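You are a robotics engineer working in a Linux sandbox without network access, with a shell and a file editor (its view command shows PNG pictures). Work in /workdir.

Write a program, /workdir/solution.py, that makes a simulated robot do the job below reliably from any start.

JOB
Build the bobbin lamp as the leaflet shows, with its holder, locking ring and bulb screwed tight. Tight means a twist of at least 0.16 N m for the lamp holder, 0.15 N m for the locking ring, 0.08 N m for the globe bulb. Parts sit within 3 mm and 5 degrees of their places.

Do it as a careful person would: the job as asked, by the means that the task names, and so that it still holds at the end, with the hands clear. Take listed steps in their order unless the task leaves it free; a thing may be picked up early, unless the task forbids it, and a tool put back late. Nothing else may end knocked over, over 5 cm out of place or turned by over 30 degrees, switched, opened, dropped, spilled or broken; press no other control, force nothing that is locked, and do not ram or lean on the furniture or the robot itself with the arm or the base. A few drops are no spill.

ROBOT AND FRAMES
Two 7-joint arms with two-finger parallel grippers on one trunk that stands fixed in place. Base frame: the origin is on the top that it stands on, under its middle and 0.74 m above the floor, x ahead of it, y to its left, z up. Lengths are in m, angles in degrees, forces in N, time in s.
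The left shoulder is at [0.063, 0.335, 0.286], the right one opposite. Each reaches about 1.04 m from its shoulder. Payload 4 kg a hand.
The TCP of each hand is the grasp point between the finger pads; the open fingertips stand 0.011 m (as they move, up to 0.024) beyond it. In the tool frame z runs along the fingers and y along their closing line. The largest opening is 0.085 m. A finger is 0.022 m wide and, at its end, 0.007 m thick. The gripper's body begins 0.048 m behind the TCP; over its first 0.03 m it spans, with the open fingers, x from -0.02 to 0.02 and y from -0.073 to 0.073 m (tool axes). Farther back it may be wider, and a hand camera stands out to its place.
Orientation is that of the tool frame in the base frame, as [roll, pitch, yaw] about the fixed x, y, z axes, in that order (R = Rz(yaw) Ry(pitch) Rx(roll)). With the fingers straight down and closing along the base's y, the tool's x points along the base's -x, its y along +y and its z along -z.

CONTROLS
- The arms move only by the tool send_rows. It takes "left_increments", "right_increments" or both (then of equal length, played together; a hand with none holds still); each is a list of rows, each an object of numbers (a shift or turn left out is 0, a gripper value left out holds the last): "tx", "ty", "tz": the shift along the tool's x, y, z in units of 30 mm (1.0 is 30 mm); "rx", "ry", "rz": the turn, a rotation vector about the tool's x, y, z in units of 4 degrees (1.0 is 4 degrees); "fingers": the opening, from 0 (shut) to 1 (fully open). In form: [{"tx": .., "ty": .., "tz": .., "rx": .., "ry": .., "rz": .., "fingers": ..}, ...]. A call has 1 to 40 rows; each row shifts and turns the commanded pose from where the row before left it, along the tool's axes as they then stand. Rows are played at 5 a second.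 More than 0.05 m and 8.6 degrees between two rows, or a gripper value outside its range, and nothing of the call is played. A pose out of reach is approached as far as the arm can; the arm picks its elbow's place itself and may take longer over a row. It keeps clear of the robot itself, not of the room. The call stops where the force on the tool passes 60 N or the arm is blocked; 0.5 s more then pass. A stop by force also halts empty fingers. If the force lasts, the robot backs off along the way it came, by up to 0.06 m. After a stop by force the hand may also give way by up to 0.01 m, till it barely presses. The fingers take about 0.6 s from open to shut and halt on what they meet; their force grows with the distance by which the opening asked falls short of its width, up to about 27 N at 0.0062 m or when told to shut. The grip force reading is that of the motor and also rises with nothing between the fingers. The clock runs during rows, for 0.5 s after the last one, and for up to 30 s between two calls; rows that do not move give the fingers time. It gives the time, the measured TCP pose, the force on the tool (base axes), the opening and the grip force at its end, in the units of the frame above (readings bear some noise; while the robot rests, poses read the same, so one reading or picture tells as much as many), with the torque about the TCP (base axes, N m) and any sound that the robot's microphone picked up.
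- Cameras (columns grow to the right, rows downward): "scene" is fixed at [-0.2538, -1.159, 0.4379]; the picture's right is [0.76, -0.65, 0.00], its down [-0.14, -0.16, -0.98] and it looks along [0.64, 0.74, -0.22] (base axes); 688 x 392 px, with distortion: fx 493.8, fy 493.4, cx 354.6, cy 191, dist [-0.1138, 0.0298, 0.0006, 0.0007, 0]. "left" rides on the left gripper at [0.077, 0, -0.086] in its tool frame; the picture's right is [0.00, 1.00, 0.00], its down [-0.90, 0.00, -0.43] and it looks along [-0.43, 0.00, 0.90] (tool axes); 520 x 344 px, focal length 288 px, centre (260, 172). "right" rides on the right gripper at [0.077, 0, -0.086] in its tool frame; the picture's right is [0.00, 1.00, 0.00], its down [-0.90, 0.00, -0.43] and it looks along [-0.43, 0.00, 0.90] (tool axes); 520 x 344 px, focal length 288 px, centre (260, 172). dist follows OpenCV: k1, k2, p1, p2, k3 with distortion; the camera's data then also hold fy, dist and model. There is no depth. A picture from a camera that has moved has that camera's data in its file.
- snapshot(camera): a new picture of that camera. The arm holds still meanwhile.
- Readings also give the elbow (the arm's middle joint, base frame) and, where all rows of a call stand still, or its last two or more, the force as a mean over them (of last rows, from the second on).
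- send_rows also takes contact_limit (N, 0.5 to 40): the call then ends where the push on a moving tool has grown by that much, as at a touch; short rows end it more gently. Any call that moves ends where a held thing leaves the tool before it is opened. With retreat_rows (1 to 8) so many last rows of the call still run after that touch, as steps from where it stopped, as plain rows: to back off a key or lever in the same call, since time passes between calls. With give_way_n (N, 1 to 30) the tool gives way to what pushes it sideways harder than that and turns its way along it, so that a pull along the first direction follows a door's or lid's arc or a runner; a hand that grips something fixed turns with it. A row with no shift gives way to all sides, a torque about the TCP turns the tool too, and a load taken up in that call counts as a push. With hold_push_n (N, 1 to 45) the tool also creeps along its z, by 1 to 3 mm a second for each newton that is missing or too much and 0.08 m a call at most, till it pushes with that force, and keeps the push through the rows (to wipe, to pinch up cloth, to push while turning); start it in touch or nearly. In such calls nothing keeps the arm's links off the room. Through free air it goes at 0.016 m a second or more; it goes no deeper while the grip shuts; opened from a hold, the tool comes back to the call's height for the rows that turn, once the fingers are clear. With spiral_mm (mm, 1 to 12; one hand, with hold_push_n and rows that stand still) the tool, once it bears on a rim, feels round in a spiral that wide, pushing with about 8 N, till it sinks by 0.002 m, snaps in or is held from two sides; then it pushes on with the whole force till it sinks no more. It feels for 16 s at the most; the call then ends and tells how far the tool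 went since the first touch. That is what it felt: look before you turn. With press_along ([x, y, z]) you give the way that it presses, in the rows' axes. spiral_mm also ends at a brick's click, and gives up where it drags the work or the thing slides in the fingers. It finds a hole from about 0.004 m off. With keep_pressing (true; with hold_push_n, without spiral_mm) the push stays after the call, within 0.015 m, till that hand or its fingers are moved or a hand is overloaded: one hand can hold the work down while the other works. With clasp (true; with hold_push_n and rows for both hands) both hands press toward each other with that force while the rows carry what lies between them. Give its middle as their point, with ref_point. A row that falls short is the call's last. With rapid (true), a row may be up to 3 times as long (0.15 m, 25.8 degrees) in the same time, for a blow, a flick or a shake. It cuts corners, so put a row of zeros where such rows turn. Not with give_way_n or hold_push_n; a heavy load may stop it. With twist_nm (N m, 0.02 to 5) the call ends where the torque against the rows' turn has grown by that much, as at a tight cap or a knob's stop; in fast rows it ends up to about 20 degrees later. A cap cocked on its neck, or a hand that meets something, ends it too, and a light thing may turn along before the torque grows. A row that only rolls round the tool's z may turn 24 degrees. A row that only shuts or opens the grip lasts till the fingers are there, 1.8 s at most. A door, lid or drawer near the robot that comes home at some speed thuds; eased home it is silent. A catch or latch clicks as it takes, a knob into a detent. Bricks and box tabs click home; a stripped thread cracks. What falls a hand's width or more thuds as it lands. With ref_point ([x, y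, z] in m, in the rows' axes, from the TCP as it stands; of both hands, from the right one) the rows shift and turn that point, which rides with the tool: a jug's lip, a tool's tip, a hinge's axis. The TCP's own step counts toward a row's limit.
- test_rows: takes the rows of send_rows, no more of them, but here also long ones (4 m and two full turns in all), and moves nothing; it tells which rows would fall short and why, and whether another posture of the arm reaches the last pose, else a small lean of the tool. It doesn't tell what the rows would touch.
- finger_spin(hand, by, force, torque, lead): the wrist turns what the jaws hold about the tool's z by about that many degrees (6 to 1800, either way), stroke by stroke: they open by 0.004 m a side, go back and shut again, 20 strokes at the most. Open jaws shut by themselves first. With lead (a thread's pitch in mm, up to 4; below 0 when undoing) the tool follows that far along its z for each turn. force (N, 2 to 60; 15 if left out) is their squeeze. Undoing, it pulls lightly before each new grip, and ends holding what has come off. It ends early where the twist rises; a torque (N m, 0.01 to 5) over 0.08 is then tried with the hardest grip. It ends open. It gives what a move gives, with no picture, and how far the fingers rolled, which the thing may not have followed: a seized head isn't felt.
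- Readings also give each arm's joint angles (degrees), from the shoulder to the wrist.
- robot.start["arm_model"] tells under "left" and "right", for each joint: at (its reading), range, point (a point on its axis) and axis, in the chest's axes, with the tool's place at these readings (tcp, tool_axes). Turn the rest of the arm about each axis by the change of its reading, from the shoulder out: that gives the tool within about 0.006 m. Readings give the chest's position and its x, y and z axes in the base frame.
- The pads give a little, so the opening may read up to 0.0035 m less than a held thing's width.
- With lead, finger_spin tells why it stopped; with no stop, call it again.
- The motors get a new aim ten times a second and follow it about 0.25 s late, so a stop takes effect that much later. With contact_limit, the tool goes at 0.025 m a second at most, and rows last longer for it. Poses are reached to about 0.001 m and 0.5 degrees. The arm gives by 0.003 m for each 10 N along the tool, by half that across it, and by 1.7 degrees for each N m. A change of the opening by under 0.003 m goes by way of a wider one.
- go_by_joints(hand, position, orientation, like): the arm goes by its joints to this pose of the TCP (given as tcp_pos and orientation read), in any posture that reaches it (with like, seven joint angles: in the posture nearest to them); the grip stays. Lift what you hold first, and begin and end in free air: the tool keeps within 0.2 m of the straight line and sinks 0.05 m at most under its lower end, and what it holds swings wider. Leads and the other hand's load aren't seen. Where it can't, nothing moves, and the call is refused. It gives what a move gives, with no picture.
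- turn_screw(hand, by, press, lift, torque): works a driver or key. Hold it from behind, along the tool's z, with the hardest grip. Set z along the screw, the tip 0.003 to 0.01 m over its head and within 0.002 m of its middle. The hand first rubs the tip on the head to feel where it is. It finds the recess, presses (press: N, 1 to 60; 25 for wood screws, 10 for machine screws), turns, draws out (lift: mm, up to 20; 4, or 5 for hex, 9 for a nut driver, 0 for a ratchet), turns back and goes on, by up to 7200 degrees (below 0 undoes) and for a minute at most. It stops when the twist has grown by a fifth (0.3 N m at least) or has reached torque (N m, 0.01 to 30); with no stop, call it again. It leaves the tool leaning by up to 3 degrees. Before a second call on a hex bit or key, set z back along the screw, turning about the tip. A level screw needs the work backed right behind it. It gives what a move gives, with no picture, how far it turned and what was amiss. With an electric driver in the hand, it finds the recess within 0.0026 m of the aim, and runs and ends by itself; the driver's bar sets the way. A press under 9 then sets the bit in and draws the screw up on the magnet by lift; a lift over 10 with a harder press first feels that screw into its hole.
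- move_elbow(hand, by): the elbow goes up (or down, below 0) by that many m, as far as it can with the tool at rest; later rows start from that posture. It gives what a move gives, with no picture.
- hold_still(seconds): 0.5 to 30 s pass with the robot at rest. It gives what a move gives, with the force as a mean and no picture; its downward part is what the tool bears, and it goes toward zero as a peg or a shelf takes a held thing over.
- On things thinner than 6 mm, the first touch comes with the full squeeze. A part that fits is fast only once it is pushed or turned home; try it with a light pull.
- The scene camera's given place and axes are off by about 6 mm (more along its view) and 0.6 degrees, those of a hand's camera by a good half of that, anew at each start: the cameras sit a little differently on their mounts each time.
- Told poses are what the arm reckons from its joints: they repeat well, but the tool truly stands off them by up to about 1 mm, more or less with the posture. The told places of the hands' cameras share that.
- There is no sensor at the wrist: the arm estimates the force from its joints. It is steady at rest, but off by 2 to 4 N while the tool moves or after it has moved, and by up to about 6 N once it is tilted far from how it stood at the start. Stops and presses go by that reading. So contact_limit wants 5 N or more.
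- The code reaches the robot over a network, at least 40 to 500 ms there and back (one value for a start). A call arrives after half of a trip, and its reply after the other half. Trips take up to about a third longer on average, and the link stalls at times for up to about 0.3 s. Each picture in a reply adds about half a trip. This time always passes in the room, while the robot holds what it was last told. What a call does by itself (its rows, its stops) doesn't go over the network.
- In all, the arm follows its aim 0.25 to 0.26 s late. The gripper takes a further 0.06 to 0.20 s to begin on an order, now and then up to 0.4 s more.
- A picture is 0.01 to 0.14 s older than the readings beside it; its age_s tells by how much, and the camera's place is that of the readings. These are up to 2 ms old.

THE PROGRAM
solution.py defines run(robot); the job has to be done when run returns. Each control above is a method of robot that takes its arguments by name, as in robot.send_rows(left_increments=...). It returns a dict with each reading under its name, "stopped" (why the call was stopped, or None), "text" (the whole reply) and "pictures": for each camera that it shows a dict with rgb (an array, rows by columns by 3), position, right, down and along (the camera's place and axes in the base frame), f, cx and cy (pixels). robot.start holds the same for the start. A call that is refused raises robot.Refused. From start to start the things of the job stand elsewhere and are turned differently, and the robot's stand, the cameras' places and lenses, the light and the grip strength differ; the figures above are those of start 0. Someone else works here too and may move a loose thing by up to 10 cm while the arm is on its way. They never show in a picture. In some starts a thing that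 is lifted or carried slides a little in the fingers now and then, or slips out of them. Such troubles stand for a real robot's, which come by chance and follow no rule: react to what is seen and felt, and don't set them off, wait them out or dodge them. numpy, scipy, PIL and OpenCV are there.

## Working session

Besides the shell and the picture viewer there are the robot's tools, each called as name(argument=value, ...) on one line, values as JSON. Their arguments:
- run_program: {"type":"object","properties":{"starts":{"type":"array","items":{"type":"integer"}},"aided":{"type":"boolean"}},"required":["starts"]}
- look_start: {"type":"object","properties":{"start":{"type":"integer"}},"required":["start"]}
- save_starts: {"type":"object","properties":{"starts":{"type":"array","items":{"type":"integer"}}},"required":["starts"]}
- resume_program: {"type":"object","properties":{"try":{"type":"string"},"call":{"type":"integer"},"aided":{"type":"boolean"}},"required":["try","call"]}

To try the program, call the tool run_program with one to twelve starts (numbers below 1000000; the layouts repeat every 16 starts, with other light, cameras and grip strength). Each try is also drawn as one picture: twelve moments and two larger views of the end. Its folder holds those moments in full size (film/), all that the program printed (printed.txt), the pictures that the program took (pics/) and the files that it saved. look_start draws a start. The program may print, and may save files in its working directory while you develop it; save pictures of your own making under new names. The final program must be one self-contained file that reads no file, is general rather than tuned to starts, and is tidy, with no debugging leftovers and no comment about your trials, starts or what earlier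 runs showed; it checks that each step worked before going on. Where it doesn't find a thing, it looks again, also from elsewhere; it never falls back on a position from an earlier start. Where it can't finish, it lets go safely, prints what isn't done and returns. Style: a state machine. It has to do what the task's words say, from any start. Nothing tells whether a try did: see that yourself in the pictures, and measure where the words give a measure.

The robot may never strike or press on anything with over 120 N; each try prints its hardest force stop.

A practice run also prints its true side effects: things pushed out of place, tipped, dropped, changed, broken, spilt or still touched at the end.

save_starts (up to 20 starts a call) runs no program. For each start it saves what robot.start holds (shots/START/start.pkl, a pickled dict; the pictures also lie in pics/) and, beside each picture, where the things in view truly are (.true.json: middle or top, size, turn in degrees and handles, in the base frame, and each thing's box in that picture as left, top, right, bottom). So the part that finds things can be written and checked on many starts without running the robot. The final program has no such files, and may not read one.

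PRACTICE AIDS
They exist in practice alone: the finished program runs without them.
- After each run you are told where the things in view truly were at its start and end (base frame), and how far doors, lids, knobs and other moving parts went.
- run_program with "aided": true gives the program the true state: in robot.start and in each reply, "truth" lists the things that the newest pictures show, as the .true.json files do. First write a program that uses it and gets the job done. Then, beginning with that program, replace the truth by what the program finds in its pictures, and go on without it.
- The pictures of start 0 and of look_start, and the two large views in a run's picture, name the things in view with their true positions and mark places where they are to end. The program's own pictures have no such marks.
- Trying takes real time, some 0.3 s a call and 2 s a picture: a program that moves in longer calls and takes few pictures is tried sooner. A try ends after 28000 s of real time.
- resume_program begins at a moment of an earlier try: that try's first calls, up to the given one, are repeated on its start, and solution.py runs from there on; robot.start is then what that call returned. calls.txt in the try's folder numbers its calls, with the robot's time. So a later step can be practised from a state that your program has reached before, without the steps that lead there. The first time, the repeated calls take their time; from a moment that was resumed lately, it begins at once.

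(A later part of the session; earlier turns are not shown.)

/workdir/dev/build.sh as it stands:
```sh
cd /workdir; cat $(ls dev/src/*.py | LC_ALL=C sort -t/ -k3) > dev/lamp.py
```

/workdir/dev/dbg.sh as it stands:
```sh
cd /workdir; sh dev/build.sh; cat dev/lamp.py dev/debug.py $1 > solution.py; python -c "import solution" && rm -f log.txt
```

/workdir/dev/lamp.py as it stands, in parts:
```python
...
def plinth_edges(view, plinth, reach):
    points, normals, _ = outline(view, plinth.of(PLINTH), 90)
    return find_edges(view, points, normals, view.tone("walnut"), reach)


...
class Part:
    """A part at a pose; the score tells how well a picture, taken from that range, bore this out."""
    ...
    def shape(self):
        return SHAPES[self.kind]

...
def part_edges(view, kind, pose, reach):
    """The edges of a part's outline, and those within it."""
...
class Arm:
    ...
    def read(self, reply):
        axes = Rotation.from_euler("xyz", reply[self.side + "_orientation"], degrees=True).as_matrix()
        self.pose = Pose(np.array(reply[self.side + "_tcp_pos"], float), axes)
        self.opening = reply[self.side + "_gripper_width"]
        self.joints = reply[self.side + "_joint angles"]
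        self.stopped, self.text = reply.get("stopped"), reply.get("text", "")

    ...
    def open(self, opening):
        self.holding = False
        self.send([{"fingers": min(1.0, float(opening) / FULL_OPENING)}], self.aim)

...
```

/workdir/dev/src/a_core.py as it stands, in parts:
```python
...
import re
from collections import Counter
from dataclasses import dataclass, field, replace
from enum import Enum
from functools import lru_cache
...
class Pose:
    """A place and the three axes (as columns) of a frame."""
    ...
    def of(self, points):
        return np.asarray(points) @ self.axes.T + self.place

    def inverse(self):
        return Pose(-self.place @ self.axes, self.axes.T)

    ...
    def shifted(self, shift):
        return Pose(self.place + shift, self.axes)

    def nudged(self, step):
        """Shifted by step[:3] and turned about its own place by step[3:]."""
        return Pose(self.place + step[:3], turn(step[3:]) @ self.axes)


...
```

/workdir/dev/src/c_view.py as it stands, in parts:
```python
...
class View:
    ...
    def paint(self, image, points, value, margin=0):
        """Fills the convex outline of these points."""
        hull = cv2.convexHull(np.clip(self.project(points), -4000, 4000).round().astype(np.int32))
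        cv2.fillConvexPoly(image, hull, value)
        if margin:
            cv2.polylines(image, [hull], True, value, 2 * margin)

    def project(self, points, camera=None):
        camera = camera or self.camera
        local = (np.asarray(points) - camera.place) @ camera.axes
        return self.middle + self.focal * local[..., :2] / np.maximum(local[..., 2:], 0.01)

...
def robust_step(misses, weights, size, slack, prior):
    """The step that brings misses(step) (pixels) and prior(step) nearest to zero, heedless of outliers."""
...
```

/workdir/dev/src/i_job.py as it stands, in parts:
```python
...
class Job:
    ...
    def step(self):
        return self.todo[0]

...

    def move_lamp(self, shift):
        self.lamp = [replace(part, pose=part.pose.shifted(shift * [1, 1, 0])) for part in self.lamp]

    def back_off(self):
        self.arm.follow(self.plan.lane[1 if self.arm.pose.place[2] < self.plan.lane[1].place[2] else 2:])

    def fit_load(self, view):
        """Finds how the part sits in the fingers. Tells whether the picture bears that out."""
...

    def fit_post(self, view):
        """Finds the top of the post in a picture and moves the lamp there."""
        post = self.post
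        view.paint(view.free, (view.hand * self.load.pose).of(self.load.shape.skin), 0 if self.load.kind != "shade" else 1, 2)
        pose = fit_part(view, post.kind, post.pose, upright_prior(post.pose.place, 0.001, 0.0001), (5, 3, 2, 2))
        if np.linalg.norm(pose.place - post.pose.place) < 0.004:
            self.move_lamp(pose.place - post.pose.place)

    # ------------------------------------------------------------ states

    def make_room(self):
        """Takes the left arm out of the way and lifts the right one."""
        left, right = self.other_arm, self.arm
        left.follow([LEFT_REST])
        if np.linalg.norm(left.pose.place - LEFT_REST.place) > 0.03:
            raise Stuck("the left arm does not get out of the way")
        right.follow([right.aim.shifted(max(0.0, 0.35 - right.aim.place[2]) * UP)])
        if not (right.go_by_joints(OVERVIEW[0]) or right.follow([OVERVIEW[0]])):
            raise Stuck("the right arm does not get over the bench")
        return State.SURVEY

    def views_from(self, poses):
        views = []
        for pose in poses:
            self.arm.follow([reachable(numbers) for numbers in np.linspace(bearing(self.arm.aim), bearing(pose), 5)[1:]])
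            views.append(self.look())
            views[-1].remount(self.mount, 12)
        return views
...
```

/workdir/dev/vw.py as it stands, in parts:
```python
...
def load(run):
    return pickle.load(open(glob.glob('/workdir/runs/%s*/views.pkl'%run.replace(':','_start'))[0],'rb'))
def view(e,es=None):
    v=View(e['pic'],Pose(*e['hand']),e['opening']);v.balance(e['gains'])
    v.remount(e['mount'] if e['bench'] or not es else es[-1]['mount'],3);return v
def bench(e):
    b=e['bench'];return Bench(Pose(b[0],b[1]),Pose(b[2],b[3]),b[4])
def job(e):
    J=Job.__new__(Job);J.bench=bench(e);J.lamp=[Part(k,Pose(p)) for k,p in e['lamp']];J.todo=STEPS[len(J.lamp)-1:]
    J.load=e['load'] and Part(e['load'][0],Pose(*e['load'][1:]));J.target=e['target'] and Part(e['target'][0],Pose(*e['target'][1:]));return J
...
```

```bash
cd /workdir && cat dev/src/e_scene.py dev/src/f_parts.py
```

```text
# ---------------------------------------------------------------- the bench as a height map

# What is fixed on the board, in its own frame: x, y, radius and the height of the top, in mm.
FITTINGS = ([(x, y, 4, 21) for x in (-310, -230, -150) for y in (70, -10)]
            + [(x, -95, radius, top) for x in (-310, -250, -190, -130) for radius, top in ((9, 20), (3.5, 27))]
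            + [(130, -100, 4, 21), (205, -100, 12.5, 19), (135, 0, 18, 30)])
CLEATS = [box_corners((-0.07, -0.02, 0), (0.07, 0.02, 0.02)), box_corners((-0.02, -0.07, 0), (0.02, 0.07, 0.02))]
ROBOT_FEET = [((0.06, -0.33, 0), 0.055, 0.2), ((0, 0, 0), 0.06, 0.45)]
LEAFLET_WIDTH, LEAFLET_DEPTH, LEAFLET_TOP = 0.42, 0.135, 0.265


class Relief:
    """The height of what stands on the table, in cells of a millimetre."""
    CORNER, CELLS = np.array([-0.1, -0.7]), (1200, 1400)

    def __init__(self, heights=None):
        self.heights = np.zeros(self.CELLS, np.float32) if heights is None else heights.copy()

    def add(self, points, margin=0.0, top=None):
        """Raises the convex footprint of these points, widened by the margin, to their top."""
        cells = np.round((points[:, :2] - self.CORNER) / MM).astype(np.int32)
        grow = int(round(margin / MM))
        low = np.maximum(cells.min(axis=0) - grow, 0)
        high = np.maximum(cells.max(axis=0) + grow + 1, 0)
        window = self.heights[low[1]:high[1], low[0]:high[0]]
        if window.size:
            patch, hull = np.zeros(window.shape, np.uint8), cv2.convexHull(cells - low)
            cv2.fillConvexPoly(patch, hull, 1)
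            cv2.polylines(patch, [hull], True, 1, max(1, 2 * grow))
            np.maximum(window, patch * np.float32(points[:, 2].max() if top is None else top), out=window)

    def at(self, points):
        cells = np.round((np.asarray(points)[..., :2] - self.CORNER) / MM).astype(int)
        return self.heights[np.clip(cells[..., 1], 0, self.CELLS[0] - 1), np.clip(cells[..., 0], 0, self.CELLS[1] - 1)]

    def gap(self, points):
        """How far these points could go down before one of them touches."""
        return np.min(points[..., 2] - self.at(points), axis=-1)


def find_leaflet(views):
    """The corners of the leaning leaflet, from the line where its paper meets the table, or None."""
    border = []
    for view in views:
        paper = cv2.morphologyEx(np.uint8(view.tone("white") > 0.5), cv2.MORPH_CLOSE, np.ones((5, 5), np.uint8))
        for line in cv2.findContours(paper, cv2.RETR_EXTERNAL, cv2.CHAIN_APPROX_NONE)[0]:
            if cv2.contourArea(line) > 1500:
                points = view.ground(line[:, 0], 0.0)
                border.append(points[view.shows(points) & (points[:, 0] > 0.15) & (points[:, 1] > -0.1)])
    border = np.vstack(border + [np.zeros((0, 3))])
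    if len(border) < 100:
        return None
    best = []
    for yaw in np.arange(-45, 45, 0.5):
        local = border @ about_z(yaw)
        for share in (3, 10, 20):
            near = local[abs(local[:, 1] - np.percentile(local[:, 1], share)) < 0.003]
            if len(near) > len(best):
                best, axes = near, about_z(yaw)
    (first, last), foot = np.percentile(best[:, 0], [0.5, 99.5]), np.median(best[:, 1])
    unseen = max(0.0, LEAFLET_WIDTH - (last - first))
    return np.array([(x, foot + back, top) for x in (first - unseen, last + unseen)
                     for back, top in ((0, 0), (LEAFLET_DEPTH, LEAFLET_TOP))]) @ axes.T


class Bench:
    """Board, plinth and leaflet as they were found."""

    def __init__(self, board, plinth, leaflet):
        self.board, self.plinth, self.leaflet = board, plinth, leaflet
        self.ground = self.relief(0.0, pegs=False)
        self.widened = {}

    def obstacles(self, margin):
        """All that stands fixed, widened by the margin."""
        if margin not in self.widened:
            relief = self.widened[margin] = self.relief(margin)
            for foot, radius, top in ROBOT_FEET:
                relief.add(circle(radius, top) + foot, margin)
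            if self.leaflet is not None:
                feet, tops = self.leaflet[0::2], self.leaflet[1::2]
                for share in np.linspace(0, 1, 60):
                    behind = np.vstack([feet + share * (tops - feet), 2 * tops - feet])
                    relief.add(behind, margin + 0.004, share * LEAFLET_TOP + 0.008)
        return self.widened[margin]

    def relief(self, margin, pegs=True):
        relief = Relief()
        relief.add(self.board.of(BOARD_TOP), margin)
        for x, y, radius, top in np.array(FITTINGS) * MM:
            if pegs or radius > 0.005:
                relief.add(self.board.of(circle(radius, top, 16) + [x, y, 0]), margin)
        for body in CLEATS + [PLINTH]:
            relief.add(self.plinth.of(body), margin)
        return relief

    def resting(self, kind, pose):
        """The height of a part that rests on the bench at this place and lean."""
        shape = SHAPES[kind]
        sole = np.vstack([shape.skin * [share, share, 1] for share in ((0.85, 0.55) if kind == "spacer" else (0.9,))])
        return pose.place[2] - self.ground.gap(pose.of(sole))

    def clear_of_print(self, view):
        """The part of a view in which neither the fingers nor the leaflet's pictures could pass for a part."""
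        mask = view.free.copy()
        if self.leaflet is not None:
            sheet = np.vstack([np.linspace(*self.leaflet[k:k + 2], 30) for k in (0, 2)])
            ahead = sheet[view.camera.inverse().of(sheet)[:, 2] > 0.03]
            if len(ahead):
                view.paint(mask, ahead, 0, 2)
        return mask


# ---------------------------------------------------------------- finding parts

@dataclass
class Part:
    """A part at a pose; the score tells how well a picture, taken from that range, bore this out."""
    kind: str
    pose: Pose
    score: float = 1.0
    range: float = 1.0

    @property
    def shape(self):
        return SHAPES[self.kind]

    @property
    def middle(self):
        return self.pose.of(self.shape.middle)

    def distance(self, other):
        return np.linalg.norm(self.middle - other.middle)


def rim_edges(view, pose, radius, z, side, tone, reach, through=()):
    """The edges of a circle with the tone inside it (side 1) or outside (-1), as far as the outlines let it through."""
    points, normals, _ = outline(view, pose.of(circle(radius, z)), 24 if radius < 0.01 else 48)
    bare = np.ones(len(points), bool)
    for polygon in through:
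        bare &= within(polygon, view.project(points), -1)
    return [find_edges(view, points[bare], side * normals[bare], view.tone(tone), reach)] if bare.any() else []


def part_edges(view, kind, pose, reach):
    """The edges of a part's outline, and those within it."""
    shape = SHAPES[kind]
    hulls = [outline(view, pose.of(piece), 48 if shape.radius < 0.05 else 120) for piece in shape.pieces]
    outer, inner = [], []
    for (points, normals, own), tone in zip(hulls, shape.tones):
        bare = np.ones(len(points), bool)
        for _, _, other in hulls:
            if other is not own:
                bare &= ~within(other, view.project(points), 1)
        if tone and bare.any():
            outer.append(find_edges(view, points[bare], normals[bare], view.tone(tone), reach))
    for radius, z, facing in shape.bores:
        if facing * pose.z @ unit(view.camera.place - pose.of([0, 0, z])) > 0.35:
            inner += rim_edges(view, pose, radius, z, 1, "dim", reach)
    if shape.window:
        top, bottom = (outline(view, pose.of(circle(shape.window, z)), 1)[2] for z in (shape.top, shape.bottom))
        for z, other in ((shape.top, bottom), (shape.bottom, top)):
            inner += rim_edges(view, pose, shape.window, z, -1, shape.tones[0], reach, [other])
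        if kind == "shade":
            for radius, side in zip(HUB_RADII, (1, -1)):
                inner += rim_edges(view, pose, radius, HUB_TOP, side, "white", min(reach, 4), [top])
    return outer, inner


def fit_part(view, kind, pose, prior, reaches):
    """Moves a part's pose onto its edges in the view; prior(pose) gives what else should be near zero."""
    for reach in reaches:
        outer, inner = part_edges(view, kind, pose, reach)
        found = outer + inner

        def misses(step):
            shift = pose.nudged(step) * pose.inverse()
            return np.concatenate([edges.misses(view.project(shift.of(edges.points))) for edges in found])

        if found:
            weights = np.concatenate([edges.weights for edges in found])
            pose = pose.nudged(robust_step(misses, weights, 6, 0.6 * reach,
                                           lambda step: np.r_[prior(pose.nudged(step)), step[:3] * 50, step[3:] * 3]))
    return pose


def support(view, group):
    """The share of the visible points that have an edge where it should be, and the share that is visible."""
    seen = np.concatenate([view.shows(edges.points) for edges in group] + [np.zeros(0, bool)])
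    met = sum(edges.weights @ np.exp(-0.5 * edges.misses(view.project(edges.points)) ** 2) for edges in group)
    return met / max(1, seen.sum()), seen.mean() if seen.size else 0.0


def edge_support(view, kind, pose):
    """The support for a part's outline, the share of it that is visible, and the support for its hole, if that shows."""
    outer, inner = part_edges(view, kind, pose, 2)
    holes = [support(view, [edges])[0] for edges in inner if view.shows(edges.points).sum() > 8]
    return *support(view, outer), max(holes, default=None)


def filling(view, kind, pose):
    """How well the colour within a part's outline fits it, from 0 to 1."""
    shape = SHAPES[kind]
    body = np.zeros(view.free.shape, np.uint8)
    for piece, tone in zip(shape.pieces, shape.tones):
        if tone == shape.tones[0]:
            view.paint(body, pose.of(piece), 1)
    body = cv2.erode(body, np.ones((3, 3), np.uint8))
    for radius, z, facing in shape.bores or [(shape.window, shape.bottom, 1)]:
        if radius and facing * pose.z @ (view.camera.place - pose.place) > 0:
            view.paint(body, pose.of(circle(radius, z)), 0, 1)
    inside = (body > 0) & (view.free > 0)
    if not inside.any():
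        return 0.0
    fill = min(1, view.tone(shape.tones[0])[inside].mean() / (0.5 if kind in ("shade", "holder") else 0.85))
    return fill * max(0.2, 1 - 20 * np.mean(view.hsv[..., 2][inside] < 0.7)) if kind == "bulb" else fill


def rate(view, kind, pose):
    """How well a part at this pose explains the picture, from 0 to 1."""
    score, visible, hole = edge_support(view, kind, pose)
    holed = {"collar": 0.4, "ring": 0.4, "bulb": 0.8}.get(kind, 0.7) if hole is None else 0.35 + 0.65 * hole
    return score * holed * filling(view, kind, pose) * min(1, visible / (0.35 if kind == "shade" else 0.6))


def confirm(view, kind, pose):
    """How well the edges alone bear out a part that is expected here and may be shaded or half hidden."""
    score, visible, hole = edge_support(view, kind, pose)
    score *= min(1, visible / 0.3)
    return score if hole is None else (score + hole) / 2


def upright_prior(place, sideways, height):
    """Holds a pose upright and, as firmly as the two spreads say, to a place."""
    return lambda pose: np.r_[(pose.place - place) / [sideways, sideways, height], pose.z[:2] / 0.002]


def settle(view, bench, kind, pose, reaches):
    """Fits a part that lies on the bench, starting from a rough pose; one that starts upright stays so."""
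    upright = angle(pose.z, UP) < 1
    for reach in reaches:
        place = np.r_[pose.place[:2], bench.resting(kind, pose)]
        if upright:
            prior = upright_prior(place, 1.0, 0.0005)
        else:
            prior = lambda moved: [(moved.place[2] - place[2]) / 0.002]
        pose = fit_part(view, kind, pose, prior, [reach])
    axis = UP if upright else pose.z
    if axis[2] < 0 and kind not in ("holder", "bulb"):
        axis = -axis
    if not upright and angle(axis, UP) < (0.9 if kind == "shade" else 10):
        return settle(view, bench, kind, Pose(pose.place), reaches[-2:])
    pose = Pose(pose.place, swing(UP, axis))
    score = rate(view, kind, pose) * (1.0 if upright else 0.88)
    return Part(kind, pose, score, np.linalg.norm(pose.place - view.camera.place))


def on_ray(view, bench, kind, pixel, axis):
    """The pose of a part with this axis that rests on the bench and has its middle at this pixel."""
    axes = swing(UP, axis)
    middle = axes @ SHAPES[kind].middle
    height = 0.03
    for _ in range(3):
        pose = Pose(view.ground(pixel, height) - middle, axes)
        height = bench.resting(kind, pose) + middle[2]
    return Pose(view.ground(pixel, height) - middle, axes)


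def leans(kind):
    """The directions of a part's axis from which a fit starts where it does not stand upright."""
    tilt = {"holder": 90, "bulb": 75, "shade": 6}.get(kind, 35)
    return [about_z(heading) @ about_y(tilt) @ UP for heading in range(0, 360, 120 if kind == "shade" else 45)]


def best_fit(view, bench, kind, pixel, radius):
    """The part at this pixel, upright or leaning, whichever fits better."""
    wide = int(np.clip(radius / 4, 3, 14))
    tried = []
    for axis in [UP] + leans(kind):
        tried.append(settle(view, bench, kind, on_ray(view, bench, kind, pixel, axis), (wide, wide, 3, 2)))
        if tried[0].score > 0.72:
            break
    return settle(view, bench, kind, max(tried, key=lambda part: part.score).pose, (3, 2, 2))


def sightings(view, bench, kind, clear):
    """Fits the part to each patch of its colour that has about its size."""
    shape = SHAPES[kind]
    tried = []
    for level in (0.5, 0.9):
        mask = np.uint8(view.tone(shape.tones[0]) * clear > level)
        if kind == "shade":
            mask = cv2.morphologyEx(mask, cv2.MORPH_CLOSE, np.ones((5, 5), np.uint8))
        for patch in blobs(mask, 30):
            hull = cv2.convexHull(patch.astype(np.float32))
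            pixel = np.array(cv2.minAreaRect(hull)[0])
            place = on_ray(view, bench, kind, pixel, UP).place
            radius = view.focal * shape.radius / max(0.03, view.camera.inverse().of(place)[2])
            new = all(np.linalg.norm(pixel - other) > 0.25 * radius for other in tried)
            if new and on_table(place) and 0.3 < cv2.contourArea(hull) / (np.pi * radius ** 2) < 3.2:
                tried.append(pixel)
                yield best_fit(view, bench, kind, pixel, radius)


def refit(view, bench, part):
    """A known part fitted anew from where it was."""
    wide = 14 if part.kind == "shade" else 6
    starts = [part.pose]
    if part.kind == "shade" and angle(part.pose.z, UP) < 1:
        starts.append(Pose(part.pose.place, about_y(3)))
    return max((settle(view, bench, part.kind, start, (wide, wide, 4, 3, 2)) for start in starts),
               key=lambda fitted: fitted.score)


def on_table(place):
    return 0.12 < place[0] < 1.15 and -0.42 < place[1] < 0.3


class Stock:
    """What is known of the parts that still lie about."""
    FAIR, FAINT = 0.3, 0.12

    def __init__(self, bench):
        self.bench, self.parts = bench, []

    def update(self, view, kinds, lamp):
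        """Takes in a view. A part that it should show but does not is believed in less. Returns what it showed."""
        clear = self.bench.clear_of_print(view)
        for part in lamp:
            view.paint(clear, part.pose.of(part.shape.skin), 0, 2)
        fresh = []
        for kind in sorted(kinds, key=lambda name: name != "shade"):
            fresh += [refit(view, self.bench, part) for part in self.parts
                      if part.kind == kind and view.shows(part.pose.of(part.shape.skin)).mean() > 0.25]
            fresh += sightings(view, self.bench, kind, clear)
            for part in fresh if kind == "shade" else []:
                if part.score > self.FAIR:
                    view.paint(clear, part.pose.of(part.shape.skin), 0, 2)
        fresh = self.apart([part for part in fresh if part.score > self.FAIR and on_table(part.middle)])
        kept = list(fresh)
        for part in self.parts:
            again = [new for new in fresh if new.kind == part.kind and new.distance(part) < part.shape.radius]
            if not again:
                plain = view.shows(part.pose.of(part.shape.skin)).mean() > 0.7
                hidden = view.sample(clear, view.project([part.middle]))[0] < 0.5 and part.kind != "shade"
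                kept.append(replace(part, score=part.score * (0.4 if plain and not hidden else 1)))
            elif again[0].score / again[0].range < 0.75 * part.score / part.range and again[0].range > 0.3:
                kept = [part if each is again[0] else each for each in kept]
        self.parts = self.apart([part for part in kept if part.score > self.FAINT])
        return [part for part in self.parts if any(new.kind == part.kind and new.distance(part) < part.shape.radius for new in fresh)]

    @staticmethod
    def apart(parts):
        """Of parts that would take up the same room, the best one."""
        kept = []
        for part in sorted(parts, key=lambda each: -each.score):
            if all(np.linalg.norm((part.middle - other.middle)[:2]) > 0.9 * max(part.shape.radius, other.shape.radius)
                   for other in kept):
                kept.append(part)
        return kept

    def likeliest(self, kind, count):
        return [part for part in self.parts if part.kind == kind][:count]

    def forget(self, part):
        self.parts = [other for other in self.parts if other is not part]
```

```bash
cd /workdir && cat dev/src/g_arm.py dev/src/h_plan.py; cat dev/vw.py; cat dev/t8.py
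```

```text
# ---------------------------------------------------------------- the arm

SHOULDER = np.array([0.06, -0.33, 0.2858])
UPPER_ARM, FOREARM, WRIST_TO_TCP = 0.4207, 0.3143, 0.3095
DOWN = np.diag([-1.0, 1.0, -1.0])


def facing(heading, tilt=0.0):
    """The axes of a hand that points down with its camera looking along the heading, its fingers tilted that way."""
    return about_z(heading) @ about_y(-tilt) @ DOWN


def posture(pose):
    """The right arm's joint angles for a pose, with the elbow at its highest, and the places of elbow and wrist."""
    wrist = pose.place - WRIST_TO_TCP * pose.z
    reach = wrist - SHOULDER
    bend = np.arccos(np.clip((reach @ reach - UPPER_ARM ** 2 - FOREARM ** 2) / (2 * UPPER_ARM * FOREARM), -1, 1))
    yaw = np.degrees(np.arctan2(reach[1], reach[0]))
    pitch = angle(reach, UP) - np.degrees(np.arctan2(FOREARM * np.sin(bend), UPPER_ARM + FOREARM * np.cos(bend)))
    upper_arm = about_z(yaw) @ about_y(pitch)
    rest = (upper_arm @ turn([0, bend, 0])).T @ pose.axes
    hand = [-np.arctan2(rest[1, 2], rest[0, 2]), np.arccos(np.clip(rest[2, 2], -1, 1)), np.arctan2(rest[2, 1], rest[2, 0])]
    return np.r_[yaw, pitch, 0, np.degrees([bend] + hand)], SHOULDER + UPPER_ARM * upper_arm[:, 2], wrist


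def strain(pose):
    """How awkward a pose is for the right arm; infinite where it is out of reach."""
    _, _, _, bend, twist, flex, roll = posture(pose)[0]
    if not (14 < bend < 141 and 15 < flex < 112 and abs(twist) < 100 and abs(roll) < 150):
        return np.inf
    return (roll / 110) ** 2 + (twist / 70) ** 2 + (max(0, 28 - bend, bend - 132) + max(0, 30 - flex, flex - 102)) / 12


class Slipped(Exception):
    """The held part has left the fingers."""


class Stuck(Exception):
    """A step cannot be done."""


class Arm:
    """One arm. It keeps track of its aim, the commanded pose on which the rows act."""

    def __init__(self, robot, side):
        self.robot, self.side = robot, side
        self.holding = False
        self.read(robot.start)
        self.aim = self.pose
        self.mount = self.pose.inverse() * told_pose(robot.start["pictures"][side])

    def read(self, reply):
        axes = Rotation.from_euler("xyz", reply[self.side + "_orientation"], degrees=True).as_matrix()
        self.pose = Pose(np.array(reply[self.side + "_tcp_pos"], float), axes)
        self.opening = reply[self.side + "_gripper_width"]
        self.joints = reply[self.side + "_joint angles"]
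        self.stopped, self.text = reply.get("stopped"), reply.get("text", "")

    def look(self):
        picture = self.robot.snapshot(camera=self.side)["pictures"][self.side]
        return View(picture, told_pose(picture) * self.mount.inverse(), self.opening)

    def send(self, rows, aim, **options):
        """Plays rows that end at this aim. Tells whether they were played out."""
        self.read(self.robot.send_rows(**{self.side + "_increments": rows}, **options))
        done = not self.stopped and "out of reach" not in self.text
        self.aim = aim if done else self.pose
        if self.holding and ("left the tool" in self.text or self.opening < 0.0015):
            self.holding = False
            raise Slipped
        return done

    def follow(self, poses, step=0.035, opening=None, **options):
        """Goes through these poses along straight lines. Tells whether it got to the last one."""
        rows, aims = [], [self.aim]
        for goal in poses:
            start = aims[-1]
            shift, swivel = goal.place - start.place, Rotation.from_matrix(start.axes.T @ goal.axes).as_rotvec()
            count = int(max(np.linalg.norm(shift) / step, np.degrees(np.linalg.norm(swivel)) / 7)) + 1
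            for share in np.arange(1, count + 1) / count:
                numbers = np.r_[shift @ aims[-1].axes / 0.03, np.degrees(swivel) / 4] / count
                rows.append(dict(zip(("tx", "ty", "tz", "rx", "ry", "rz"), numbers.tolist())))
                aims.append(Pose(start.place + share * shift, start.axes @ turn(share * swivel)))
        if opening is not None:
            rows[0]["fingers"] = min(1.0, float(opening) / FULL_OPENING)
        return all(self.send(rows[k:k + 40], aims[min(k + 40, len(rows))], **options) for k in range(0, len(rows), 40))

    def open(self, opening):
        self.holding = False
        self.send([{"fingers": min(1.0, float(opening) / FULL_OPENING)}], self.aim)

    def shut(self):
        self.send([{"fingers": 0.0}], self.aim)

    def go_by_joints(self, pose):
        """Goes to a pose in free air with the elbow up. Tells whether it could."""
        try:
            self.read(self.robot.go_by_joints(
                hand=self.side, position=pose.place.tolist(), like=posture(pose)[0].tolist(),
                orientation=Rotation.from_matrix(pose.axes).as_euler("xyz", degrees=True).tolist()))
        except self.robot.Refused:
            return False
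        self.aim = self.pose if self.stopped else pose
        return not self.stopped

    def raise_elbow(self):
        if abs(self.joints[2]) > 32:
            try:
                self.read(self.robot.move_elbow(hand=self.side, by=0.15))
            except self.robot.Refused:
                return
            self.aim = self.pose

    def feel_in(self, force):
        """Pushes down and feels round for the hole."""
        self.send([{"tz": 0.0}] * 3, self.aim, hold_push_n=force, spiral_mm=4, press_along=(-UP @ self.aim.axes).tolist())
        self.aim = self.pose

    def spin(self, degrees, force, torque, pitch):
        """Turns what is between the fingers. Tells how far they rolled and whether the torque was reached."""
        self.holding = False
        self.read(self.robot.finger_spin(hand=self.side, by=float(degrees), force=force, torque=torque, lead=pitch))
        self.aim = self.pose
        rolled = re.search(r"rolled: *(-?[\d.]+)", self.text)
        return abs(float(rolled.group(1))) if rolled else 0.0, "rose to the torque" in self.text


# ---------------------------------------------------------------- keeping clear

def box_points(low, high, spacing):
    """Points all over the faces of a box."""
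    grid = np.stack(np.meshgrid(*[np.linspace(a, b, int((b - a) / spacing) + 2) for a, b in zip(low, high)]), -1).reshape(-1, 3)
    return grid[np.any(np.isclose(grid, low) | np.isclose(grid, high), axis=1)]


HAND_BODY = np.vstack([box_points((-0.02, -0.04, -0.078), (0.02, 0.04, -0.047), 0.007),
                       box_points((0.04, -0.025, -0.125), (0.11, 0.025, -0.075), 0.008),
                       box_points((0.0, -0.05, -0.2), (0.085, 0.05, -0.15), 0.012)]
                      + [circle(radius, -0.078, 32) for radius in (0.027, 0.036)]
                      + [circle(0.047, z, 32) for z in np.arange(-0.078, -0.36, -0.01)])
FOREARM_GIRTH = np.array([[0, y, z] for y, z in ((-1, 0), (-0.7, -0.7), (0, -1), (0.7, -0.7), (1, 0))]) * 0.05


@lru_cache(maxsize=None)
def hand_points(millimetres):
    """Points all over the hand at an opening, in the tool's frame."""
    points = [HAND_BODY]
    for half, corners in finger_blocks(millimetres * MM):
        spacing = half / 2.5
        rim = np.vstack([np.linspace(a, b, int(np.linalg.norm(b - a) / spacing) + 1, endpoint=False)
                         for a, b in zip(corners, np.roll(corners, -1, axis=0))])
        points += [np.column_stack([np.full(len(rim), x), rim]) for x in np.linspace(-half, half, 6)]
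    return np.vstack(points)


def arm_points(pose, opening, load=None):
    """Points all over the forearm, the hand and the part that it holds, in the base frame."""
    joints, elbow, wrist = posture(pose)
    forearm = np.linspace(1.15 * elbow - 0.15 * wrist, wrist, 40)[:, None] + FOREARM_GIRTH @ about_z(joints[0]).T
    points = [forearm.reshape(-1, 3), pose.of(hand_points(round(opening / MM)))]
    if load:
        points += [(pose * load.pose).of(load.shape.skin * [share, share, 1]) for share in (1, 0.7, 0.4)]
    return np.vstack(points)


class Space:
    """Bench, loose parts and lamp, all widened by a margin. The room under the lamp's shade counts as free."""

    def __init__(self, bench, loose, lamp, margin):
        self.floor, self.canopy, self.eaves = Relief(bench.obstacles(margin).heights), Relief(), np.inf
        for part in loose + [part for part in lamp if part.kind != "shade"]:
            for piece in part.shape.pieces:
                self.floor.add(part.pose.of(piece), margin)
        for shade in (part for part in lamp if part.kind == "shade"):
            rim = shade.pose.of(circle(shade.shape.radius, shade.shape.top))
            self.canopy.add(shade.pose.of(circle(shade.shape.radius, HUB_TOP)))
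            for stretch in zip(rim, np.roll(rim, 1, axis=0)):
                self.canopy.add(np.array(stretch), margin + 0.007)
            self.eaves = shade.pose.place[2] + shade.shape.bottom - margin - 0.007

    def gap(self, points, open_sky=False):
        """How far these points are above what is under them; with open_sky, the shade reaches down to the table."""
        roofed = open_sky | (points[:, 2] > self.eaves)
        return np.min(points[:, 2] - np.maximum(self.floor.at(points), self.canopy.at(points) * roofed))


class Room:
    """The space as it is now, with the margins for close work, for comfort and for travel."""

    def __init__(self, bench, loose, lamp):
        self.tight, self.roomy, self.wide = (Space(bench, loose, lamp, margin) for margin in (0.0015, 0.006, 0.02))

    def admits(self, pose, opening, load=None):
        """Whether the hand can stand here, and get here from straight above."""
        return strain(pose) < np.inf and self.roomy.gap(arm_points(pose, opening, load), open_sky=True) > 0.005


def azimuth(place):
    return np.degrees(np.arctan2(place[1] - SHOULDER[1], place[0] - SHOULDER[0]))


def bearing(pose):
    """A pose as six numbers that blend well: its place, its lean, and its heading as seen from the shoulder."""
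    lean = swing(-UP, pose.z)
    across = lean.T @ pose.axes[:, 1]
    heading = np.degrees(np.arctan2(-across[0], across[1]))
    return np.r_[pose.place, Rotation.from_matrix(lean).as_rotvec()[:2], wrap(heading - azimuth(pose.place) - 180)]


def reachable(numbers):
    """The pose for these six numbers, leant away from the shoulder or toward it as far as the arm needs."""
    place, outward = numbers[:3], about_z(azimuth(numbers))
    axes = turn(np.r_[numbers[3:5], 0]) @ facing(numbers[5] + azimuth(place) + 180)
    for lean in sorted(range(-50, 51, 2), key=abs):
        pose = Pose(place.copy(), outward @ about_y(lean) @ outward.T @ axes)
        if strain(pose) < np.inf:
            return pose
    return Pose(place.copy(), axes)


def arch(heights):
    """The lowest curve without a dip that passes over these heights."""
    heights = heights.copy()
    for first in range(len(heights) - 2):
        slopes = (heights[first + 1:] - heights[first]) / np.arange(1, len(heights) - first)
        heights[first + 1] = heights[first] + slopes.max()
    return heights


def route(start, goal, room, opening, load):
    """Poses that take the hand and its load up, over everything in the way, and down to the goal."""
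    ends = bearing(start), bearing(goal)
    change = ends[1] - ends[0]
    count = int(max(np.linalg.norm(change[:3]) / 0.025, np.degrees(np.linalg.norm(change[3:5])) / 5, abs(change[5]) / 5)) + 2
    stations = np.linspace(*ends, count)
    for _ in range(4):
        lifts = [max(0, 0.022 - room.wide.gap(arm_points(reachable(station), opening, load), open_sky=True))
                 for station in stations]
        stations[:, 2] = arch(np.minimum(stations[:, 2] + lifts, 0.45))
    return [reachable(station) for station in stations] + [goal]


def vantage(point, distance, room, opening, headings=range(0, 360, 30), slopes=(90, 75, 60, 45)):
    """The easiest pose from which the camera sees a point a little above the picture's middle, or None."""
    choices = []
    for heading, slope in product(headings, slopes):
        axes = facing(heading, 72 - slope)
        sight = about_z(heading) @ about_y(slope) @ [1, 0, 0]
        pose = Pose(point - distance * sight - axes @ CAMERA_AT, axes)
        choices.append((strain(pose) + (90 - slope) / 40, pose))
    return next((pose for _, pose in sorted(choices, key=lambda choice: choice[0]) if room.admits(pose, opening)), None)


# ---------------------------------------------------------------- grasping and placing

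@dataclass
class Grip:
    """Where a part is held."""
    width: float
    depths: tuple            # how far behind the fingertips: as liked, and at the least
    height: float = 0.0      # along the part's axis
    room: float = 1.0        # how far below that height the fingers may reach
    sides: tuple = (0.0,)    # how far from the part's axis
    play: float = 0.012      # how much wider the fingers open

    @property
    def opening(self):
        return self.width + self.play


GRIPS = {kind: [Grip(2 * SHAPES[kind].radius, (0.0065, 0.004))] for kind in ("blue", "cream", "red", "green", "pink")}
GRIPS.update(spacer=[Grip(0.028, (0.005, 0.0025))], collar=[Grip(0.022, (0.004, 0.002))],
             ring=[Grip(0.042, (0.0035, 0.002))], bulb=[Grip(0.045, (0.009, 0.006))],
             holder=[Grip(0.028, (0.009, 0.005), height=0.016, room=0.011), Grip(0.038, (0.007, 0.005), height=-0.0045)],
             shade=[Grip(0.005, (0.016,), height=0.0505, sides=(-0.084, 0.084), play=0.03)])


@dataclass(eq=False)
class Hold:
    """A part in the fingers: its pose in the tool's frame, and the grip."""
    part: Part
    grip: Grip


def holds(kind, liked):
    """The ways to hold a part, each with a cost; 'liked' is the best tilt of the fingers to its axis."""
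    most = 120 if kind in ("holder", "bulb") else 70
    for rank, grip in enumerate(GRIPS[kind]):
        for tilt, depth, shift, side in product(range(-most, most + 1, 10), grip.depths, (0, 0.003, 0.006), grip.sides):
            slant = np.radians(abs(tilt))
            lowest = max(depth * np.cos(slant), -SHAPES[kind].radius * np.cos(slant)) + (0.011 - shift) * np.sin(slant)
            if (tilt or not shift) and lowest < grip.room:
                axes = facing(0, tilt).T
                point = np.array([np.sign(tilt) * shift, side, fingertip(grip.width) - depth])
                cost = rank + abs(tilt - liked) / 12 + (depth < grip.depths[0]) + shift / 0.006
                yield Hold(Part(kind, Pose(point - grip.height * axes[:, 2], axes)), grip), cost


@dataclass
class Grasp:
    """A hold, and the hand's poses from where it takes it up to where it can travel."""
    hold: Hold
    lane: list


def lane_to(hand, hold, room):
    """A free way down to a grasp, straight or slanting, and its cost; None where there is none."""
    grip = hold.grip
    if room.tight.gap(arm_points(hand, grip.width)) < 0.0008:
        return None
    lifted = hand.shifted(0.012 * UP)
    for way, length, cost in ((UP, 0.1, 0), (-hand.z, 0.1, 0.3), (unit(-hand.z * [1, 1, 0.4]), 0.12, 1)):
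        lane = [hand, lifted, lifted.shifted(0.025 * way), lifted.shifted(length * way)]
        if room.admits(lane[-1], grip.opening, hold.part):
            passed = lane[:-1] + [lifted.shifted(share * length * way) for share in (0.12, 0.45, 0.7)]
            points = np.vstack([arm_points(pose, grip.opening) for pose in passed])
            carried = np.vstack([arm_points(pose, grip.width, hold.part) for pose in passed[2:]])
            if min(room.tight.gap(points), room.tight.gap(carried) + 0.01 * (way is UP)) > 0.0008:
                return lane, cost + strain(lane[-1]) / 4 + 2 * (room.roomy.gap(points) < 0)
    return None


def plan_grasp(part, room, liked, later, present, most_turn):
    """The best free grasp of a part, or None. later(hold) is the cost that a hold brings on afterwards."""
    choices = []
    turned = [part.pose * Pose(np.zeros(3), about_z(heading)) for heading in range(0, 360, 10)]
    for hold, cost in holds(part.kind, liked):
        back = hold.part.pose.inverse()
        for hand in (pose * back for pose in turned):
            if hand.z[2] < -0.4 and turn_between(present, hand) < most_turn:
                choices.append((cost + strain(hand) + turn_between(present, hand) / 150, hand, hold))
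    best, least, afterwards = None, np.inf, {}
    for cost, hand, hold in sorted(choices, key=lambda choice: choice[0]):
        if cost >= least:
            break
        free = cost + afterwards.get(hold, 0) < least and lane_to(hand, hold, room)
        if free:
            if hold not in afterwards:
                afterwards[hold] = later(hold)
            if cost + free[1] + afterwards[hold] < least:
                best, least = Grasp(hold, free[0]), cost + free[1] + afterwards[hold]
    return best


def shortfall(hand, grip, room):
    """How much higher than this the hand has to stay, shut or opened."""
    return max(0.0, 0.001 - room.tight.gap(np.vstack([arm_points(hand, width) for width in (grip.width, grip.opening)])))


@dataclass
class Placing:
    """The hand's axes for setting a part down, and how awkward that is."""
    axes: np.ndarray
    cost: float


def plan_placing(hold, goal, top, room, most_drop):
    """The best way to lower a held part from the height 'top' to a pose, turned any way about the vertical, or None."""
    best = None
    for heading in range(0, 360, 15):
        hand = Pose(goal.place, about_z(heading) @ goal.axes) * hold.part.pose.inverse()
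        cost = strain(hand.shifted((top - goal.place[2]) * UP))
        if cost < (best.cost if best else np.inf):
            drop = shortfall(hand, hold.grip, room)
            cost += strain(hand.shifted(drop * UP)) + max(0, drop - 0.045) / 0.012
            if drop <= most_drop and cost < (best.cost if best else np.inf):
                best = Placing(hand.axes, cost)
    return best
from tl import *
import pickle
def load(run):
    return pickle.load(open(glob.glob('/workdir/runs/%s*/views.pkl'%run.replace(':','_start'))[0],'rb'))
def view(e,es=None):
    v=View(e['pic'],Pose(*e['hand']),e['opening']);v.balance(e['gains'])
    v.remount(e['mount'] if e['bench'] or not es else es[-1]['mount'],3);return v
def bench(e):
    b=e['bench'];return Bench(Pose(b[0],b[1]),Pose(b[2],b[3]),b[4])
def job(e):
    J=Job.__new__(Job);J.bench=bench(e);J.lamp=[Part(k,Pose(p)) for k,p in e['lamp']];J.todo=STEPS[len(J.lamp)-1:]
    J.load=e['load'] and Part(e['load'][0],Pose(*e['load'][1:]));J.target=e['target'] and Part(e['target'][0],Pose(*e['target'][1:]));return J
def draw(im,v,kind,pose,sc,found=True):
    o,i=part_edges(v,kind,pose,2)
    for ed in o+i:
        ok=v.shows(ed.points);dots(im,v.project(ed.points)[ok],(255,0,255),sc,1)
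        if found:dots(im,ed.found[ed.weights>.3],(0,255,0),sc,.8)
    return 'o%.2f v%.2f i%s'%(*support(v,o),','.join('%.2f'%support(v,[x])[0] for x in i))
def crop(im,px,sc,w,txt):
    cr=cv2.getRectSubPix(im,(w,w),tuple(np.clip(px*sc,w/2,np.array(im.shape[1::-1])-w/2)))
    for k,l in enumerate(txt.split('\n')):cv2.putText(cr,l,(2,13+14*k),0,.45,(0,0,0),3);cv2.putText(cr,l,(2,13+14*k),0,.45,(255,255,255),1)
    return cr
if __name__=='__main__':
    ims=[];sc=float(os.environ.get('SC',2.5)) if (os:=__import__('os')) else 0;W=int(os.environ.get('W',400))
    for arg in sys.argv[1:]:
        run,ns=arg.split('/');es=load(run)
        for e in es:
            if str(e['n']) not in ns.split(',') and e['state'] not in ns.split(','):continue
            v=view(e,es);im=show(v,sc);J=job(e);txt='%s #%d %s %s\n'%(run,e['n'],e['state'],e['kind']);px=v.middle
            if J.load:
                J.fit_load(v);P=v.hand*J.load.pose;txt+=draw(im,v,J.load.kind,P,sc)+' s%.2f\n'%confirm(v,J.load.kind,P)
                J.fit_post(v);txt+=draw(im,v,J.post.kind,J.post.pose,sc);px=(v.project(P.place)+v.project(J.post.pose.place))/2
            elif e['state']=='check':
                P=Pose(J.on_post(J.step.seat));txt+=draw(im,v,J.step.kind,P,sc);px=v.project(P.place)
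            elif J.target:
                t=refit(v,J.bench,J.target);txt+=draw(im,v,t.kind,t.pose,sc)+' s%.2f'%t.score;px=v.project(t.pose.place)
            ims.append(crop(im,px,sc,W,txt) if W else crop(im,px,sc,1,'') if 0 else im)
    mont(ims[:20],int(os.environ.get('N',5)),1)
from vw import *
# post position: rod tip only against plinth edges only
for run in sys.argv[1:]:
    for e in load(run):
        if e['state']!='carry' or len(e['lamp'])>11: continue
        v=view(e);J=job(e);tr=[t for t in e['truth'] or [] if 'plinth' in t['name']]
        p0=J.post.pose.place.copy();J.fit_load(v);J.fit_post(v);p1=J.post.pose.place
        pl=J.bench.plinth
        for part in J.lamp: v.paint(v.free,part.pose.of(part.shape.skin),0,3)
        for reach in (5,3,2,2):
            ed=plinth_edges(v,pl,reach)
            mv=lambda s:pl.nudged(np.array([s[0],s[1],0,0,0,s[2]]))
            st=robust_step(lambda s:ed.misses(v.project((mv(s)*pl.inverse()).of(ed.points))),ed.weights,3,reach*.6,lambda s:s*[500,500,10]);pl=mv(st)
        t=np.array(tr[0]['centre'][:2]) if tr else np.array([.58,-.151])
        print(run,e['n'],e['kind'],'true',t*1e3,'tip',((p1[:2]-t)*1e3).round(1),'plinth',((pl.place[:2]-t)*1e3).round(1),'n',int(ed.weights.sum()),'load %.2f'%J.load.score)
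```

```bash
cd /workdir && python - <<'EOF'
import re
p='dev/src/i_job.py'
s=open(p).read()
old=s[s.index("    def fit_post(self, view):"):s.index("    # ------------------------------------------------------------ states")]
new='''    def fit_post(self, view):
        """Finds where plinth and post stand now, as the plinth has a little play."""
        if self.load.kind != "shade":
            view.paint(view.free, (view.hand * self.load.pose).of(self.load.shape.skin), 0, 2)
        at_foot = copy(view)
        at_foot.free = view.free.copy()
        for part in self.lamp:
            view.paint(at_foot.free, part.pose.of(part.shape.skin), 0, 3)
        plinth, post = self.bench.plinth, self.post
        for reach in (4, 3, 2, 2):
            shift = plinth.place - self.bench.plinth.place
            found = sum(part_edges(view, post.kind, post.pose.shifted(shift), reach), [plinth_edges(at_foot, plinth, reach)])

            def moved(step):
                return plinth.nudged(np.array([step[0], step[1], 0, 0, 0, step[2]]))

            def misses(step):
                return np.concatenate([edges.misses(view.project((moved(step) * plinth.inverse()).of(edges.points)))
                                       for edges in found])

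            weights = np.concatenate([edges.weights for edges in found])
            plinth = moved(robust_step(misses, weights, 3, 0.6 * reach,
                                       lambda step: np.r_[(shift[:2] + step[:2]) / 0.0003, step[2] / 0.01]))
        self.lamp = [replace(part, pose=part.pose.shifted(plinth.place - self.bench.plinth.place)) for part in self.lamp]
        self.bench.plinth = plinth

'''
s=s.replace(old,new)
old=s[s.index("    def move_lamp(self, shift):"):s.index("    def back_off(self):")]
s=s.replace(old,'')
open(p,'w').write(s)
p='dev/src/a_core.py'
s=open(p).read()
s=s.replace("from collections import Counter\n","from collections import Counter\nfrom copy import copy\n")
open(p,'w').write(s)
EOF
sh dev/build.sh; cat > dev/t8.py <<'EOF'
from vw import *
for run in sys.argv[1:]:
    for e in load(run):
        if e['state']!='carry': continue
        v=view(e);J=job(e);tr=[t for t in e['truth'] or [] if 'plinth' in t['name']]
        J.lamp=[Part(p.kind,Pose(np.r_[J.bench.plinth.place[:2],p.pose.place[2]])) for p in J.lamp]
        p0=J.post.pose.place.copy();J.fit_load(v);J.fit_post(v);p1=J.post.pose.place
        t=np.array(tr[0]['centre'][:2]) if tr else np.array([.58,-.151])
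        print(run,e['n'],e['kind'],'true',t*1e3,'before',((p0[:2]-t)*1e3).round(1),'after',((p1[:2]-t)*1e3).round(1),'load %.2f'%J.load.score)
EOF
cd dev && python t8.py 020:17 020:22; cd .. ; sh dev/dbg.sh; ls runs | tail -3
```

```text
020:17 29 blue true [ 580. -151.] before [-0.1 -0.9] after [ 0.1 -0.7] load 0.78
020:17 48 spacer true [ 580. -151.] before [-0.1 -0.9] after [-0.  -0.7] load 0.78
020:17 53 spacer true [ 580. -151.] before [-0.1 -0.9] after [-0.  -0.7] load 0.90
020:17 77 spacer true [ 580. -151.] before [-0.1 -0.9] after [ 0.1 -0.8] load 0.91
020:17 94 cream true [ 580. -151.] before [-0.1 -0.9] after [ 0.2 -0.9] load 0.67
020:17 111 cream true [ 580. -151.] before [-0.1 -0.9] after [-0.  -0.9] load 0.67
020:17 128 cream true [ 580. -151.] before [-0.1 -0.9] after [ 0.2 -1.1] load 0.69
020:17 145 cream true [ 580. -151.] before [-0.1 -0.9] after [ 0.3 -0.9] load 0.70
020:17 162 cream true [ 580. -151.] before [-0.1 -0.9] after [ 0.3 -1.2] load 0.71
020:17 179 cream true [ 580. -151.] before [-0.1 -0.9] after [ 0.2 -1. ] load 0.64
020:17 196 cream true [ 580. -151.] before [-0.1 -0.9] after [ 0.2 -1. ] load 0.68
020:17 213 cream true [ 580. -151.] before [-0.1 -0.9] after [ 0.3 -0.9] load 0.69
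020:17 230 cream true [ 580. -151.] before [-0.1 -0.9] after [ 0.3 -1.1] load 0.66
020:22 29 blue true [ 580. -151.] before [ 0.9 -1.1] after [ 1.  -1.1] load 0.92
020:22 34 blue true [ 580. -151.] before [ 0.9 -1.1] after [ 0.6 -1.2] load 0.91
020:22 52 spacer true [ 580. -151.] before [ 0.9 -1.1] after [ 1.1 -1.1] load 0.74
020:22 57 spacer true [ 580. -151.] before [ 0.9 -1.1] after [ 1.  -1.1] load 0.71
020:22 74 cream true [ 580. -151.] before [ 0.9 -1.1] after [ 1.4 -0.9] load 0.70
020:22 91 cream true [ 580. -151.] before [ 0.9 -1.1] after [ 1.5 -1.1] load 0.68
020:22 108 cream true [ 580. -151.] before [ 0.9 -1.1] after [ 1.3 -1.1] load 0.71
020:22 125 cream true [ 580. -151.] before [ 0.9 -1.1] after [ 1.1 -0.9] load 0.74
020:22 142 cream true [ 580. -151.] before [ 0.9 -1.1] after [ 1.5 -1.1] load 0.66
020:22 159 cream true [ 580. -151.] before [ 0.9 -1.1] after [ 1.5 -1. ] load 0.70
020:22 176 cream true [ 580. -151.] before [ 0.9 -1.1] after [ 1.3 -0.9] load 0.68
020:22 193 cream true [ 580. -151.] before [ 0.9 -1.1] after [ 1.4 -1.1] load 0.67
020:22 210 cream true [ 580. -151.] before [ 0.9 -1.1] after [ 1.1 -1.2] load 0.72
020_start17
020_start19
020_start22
```

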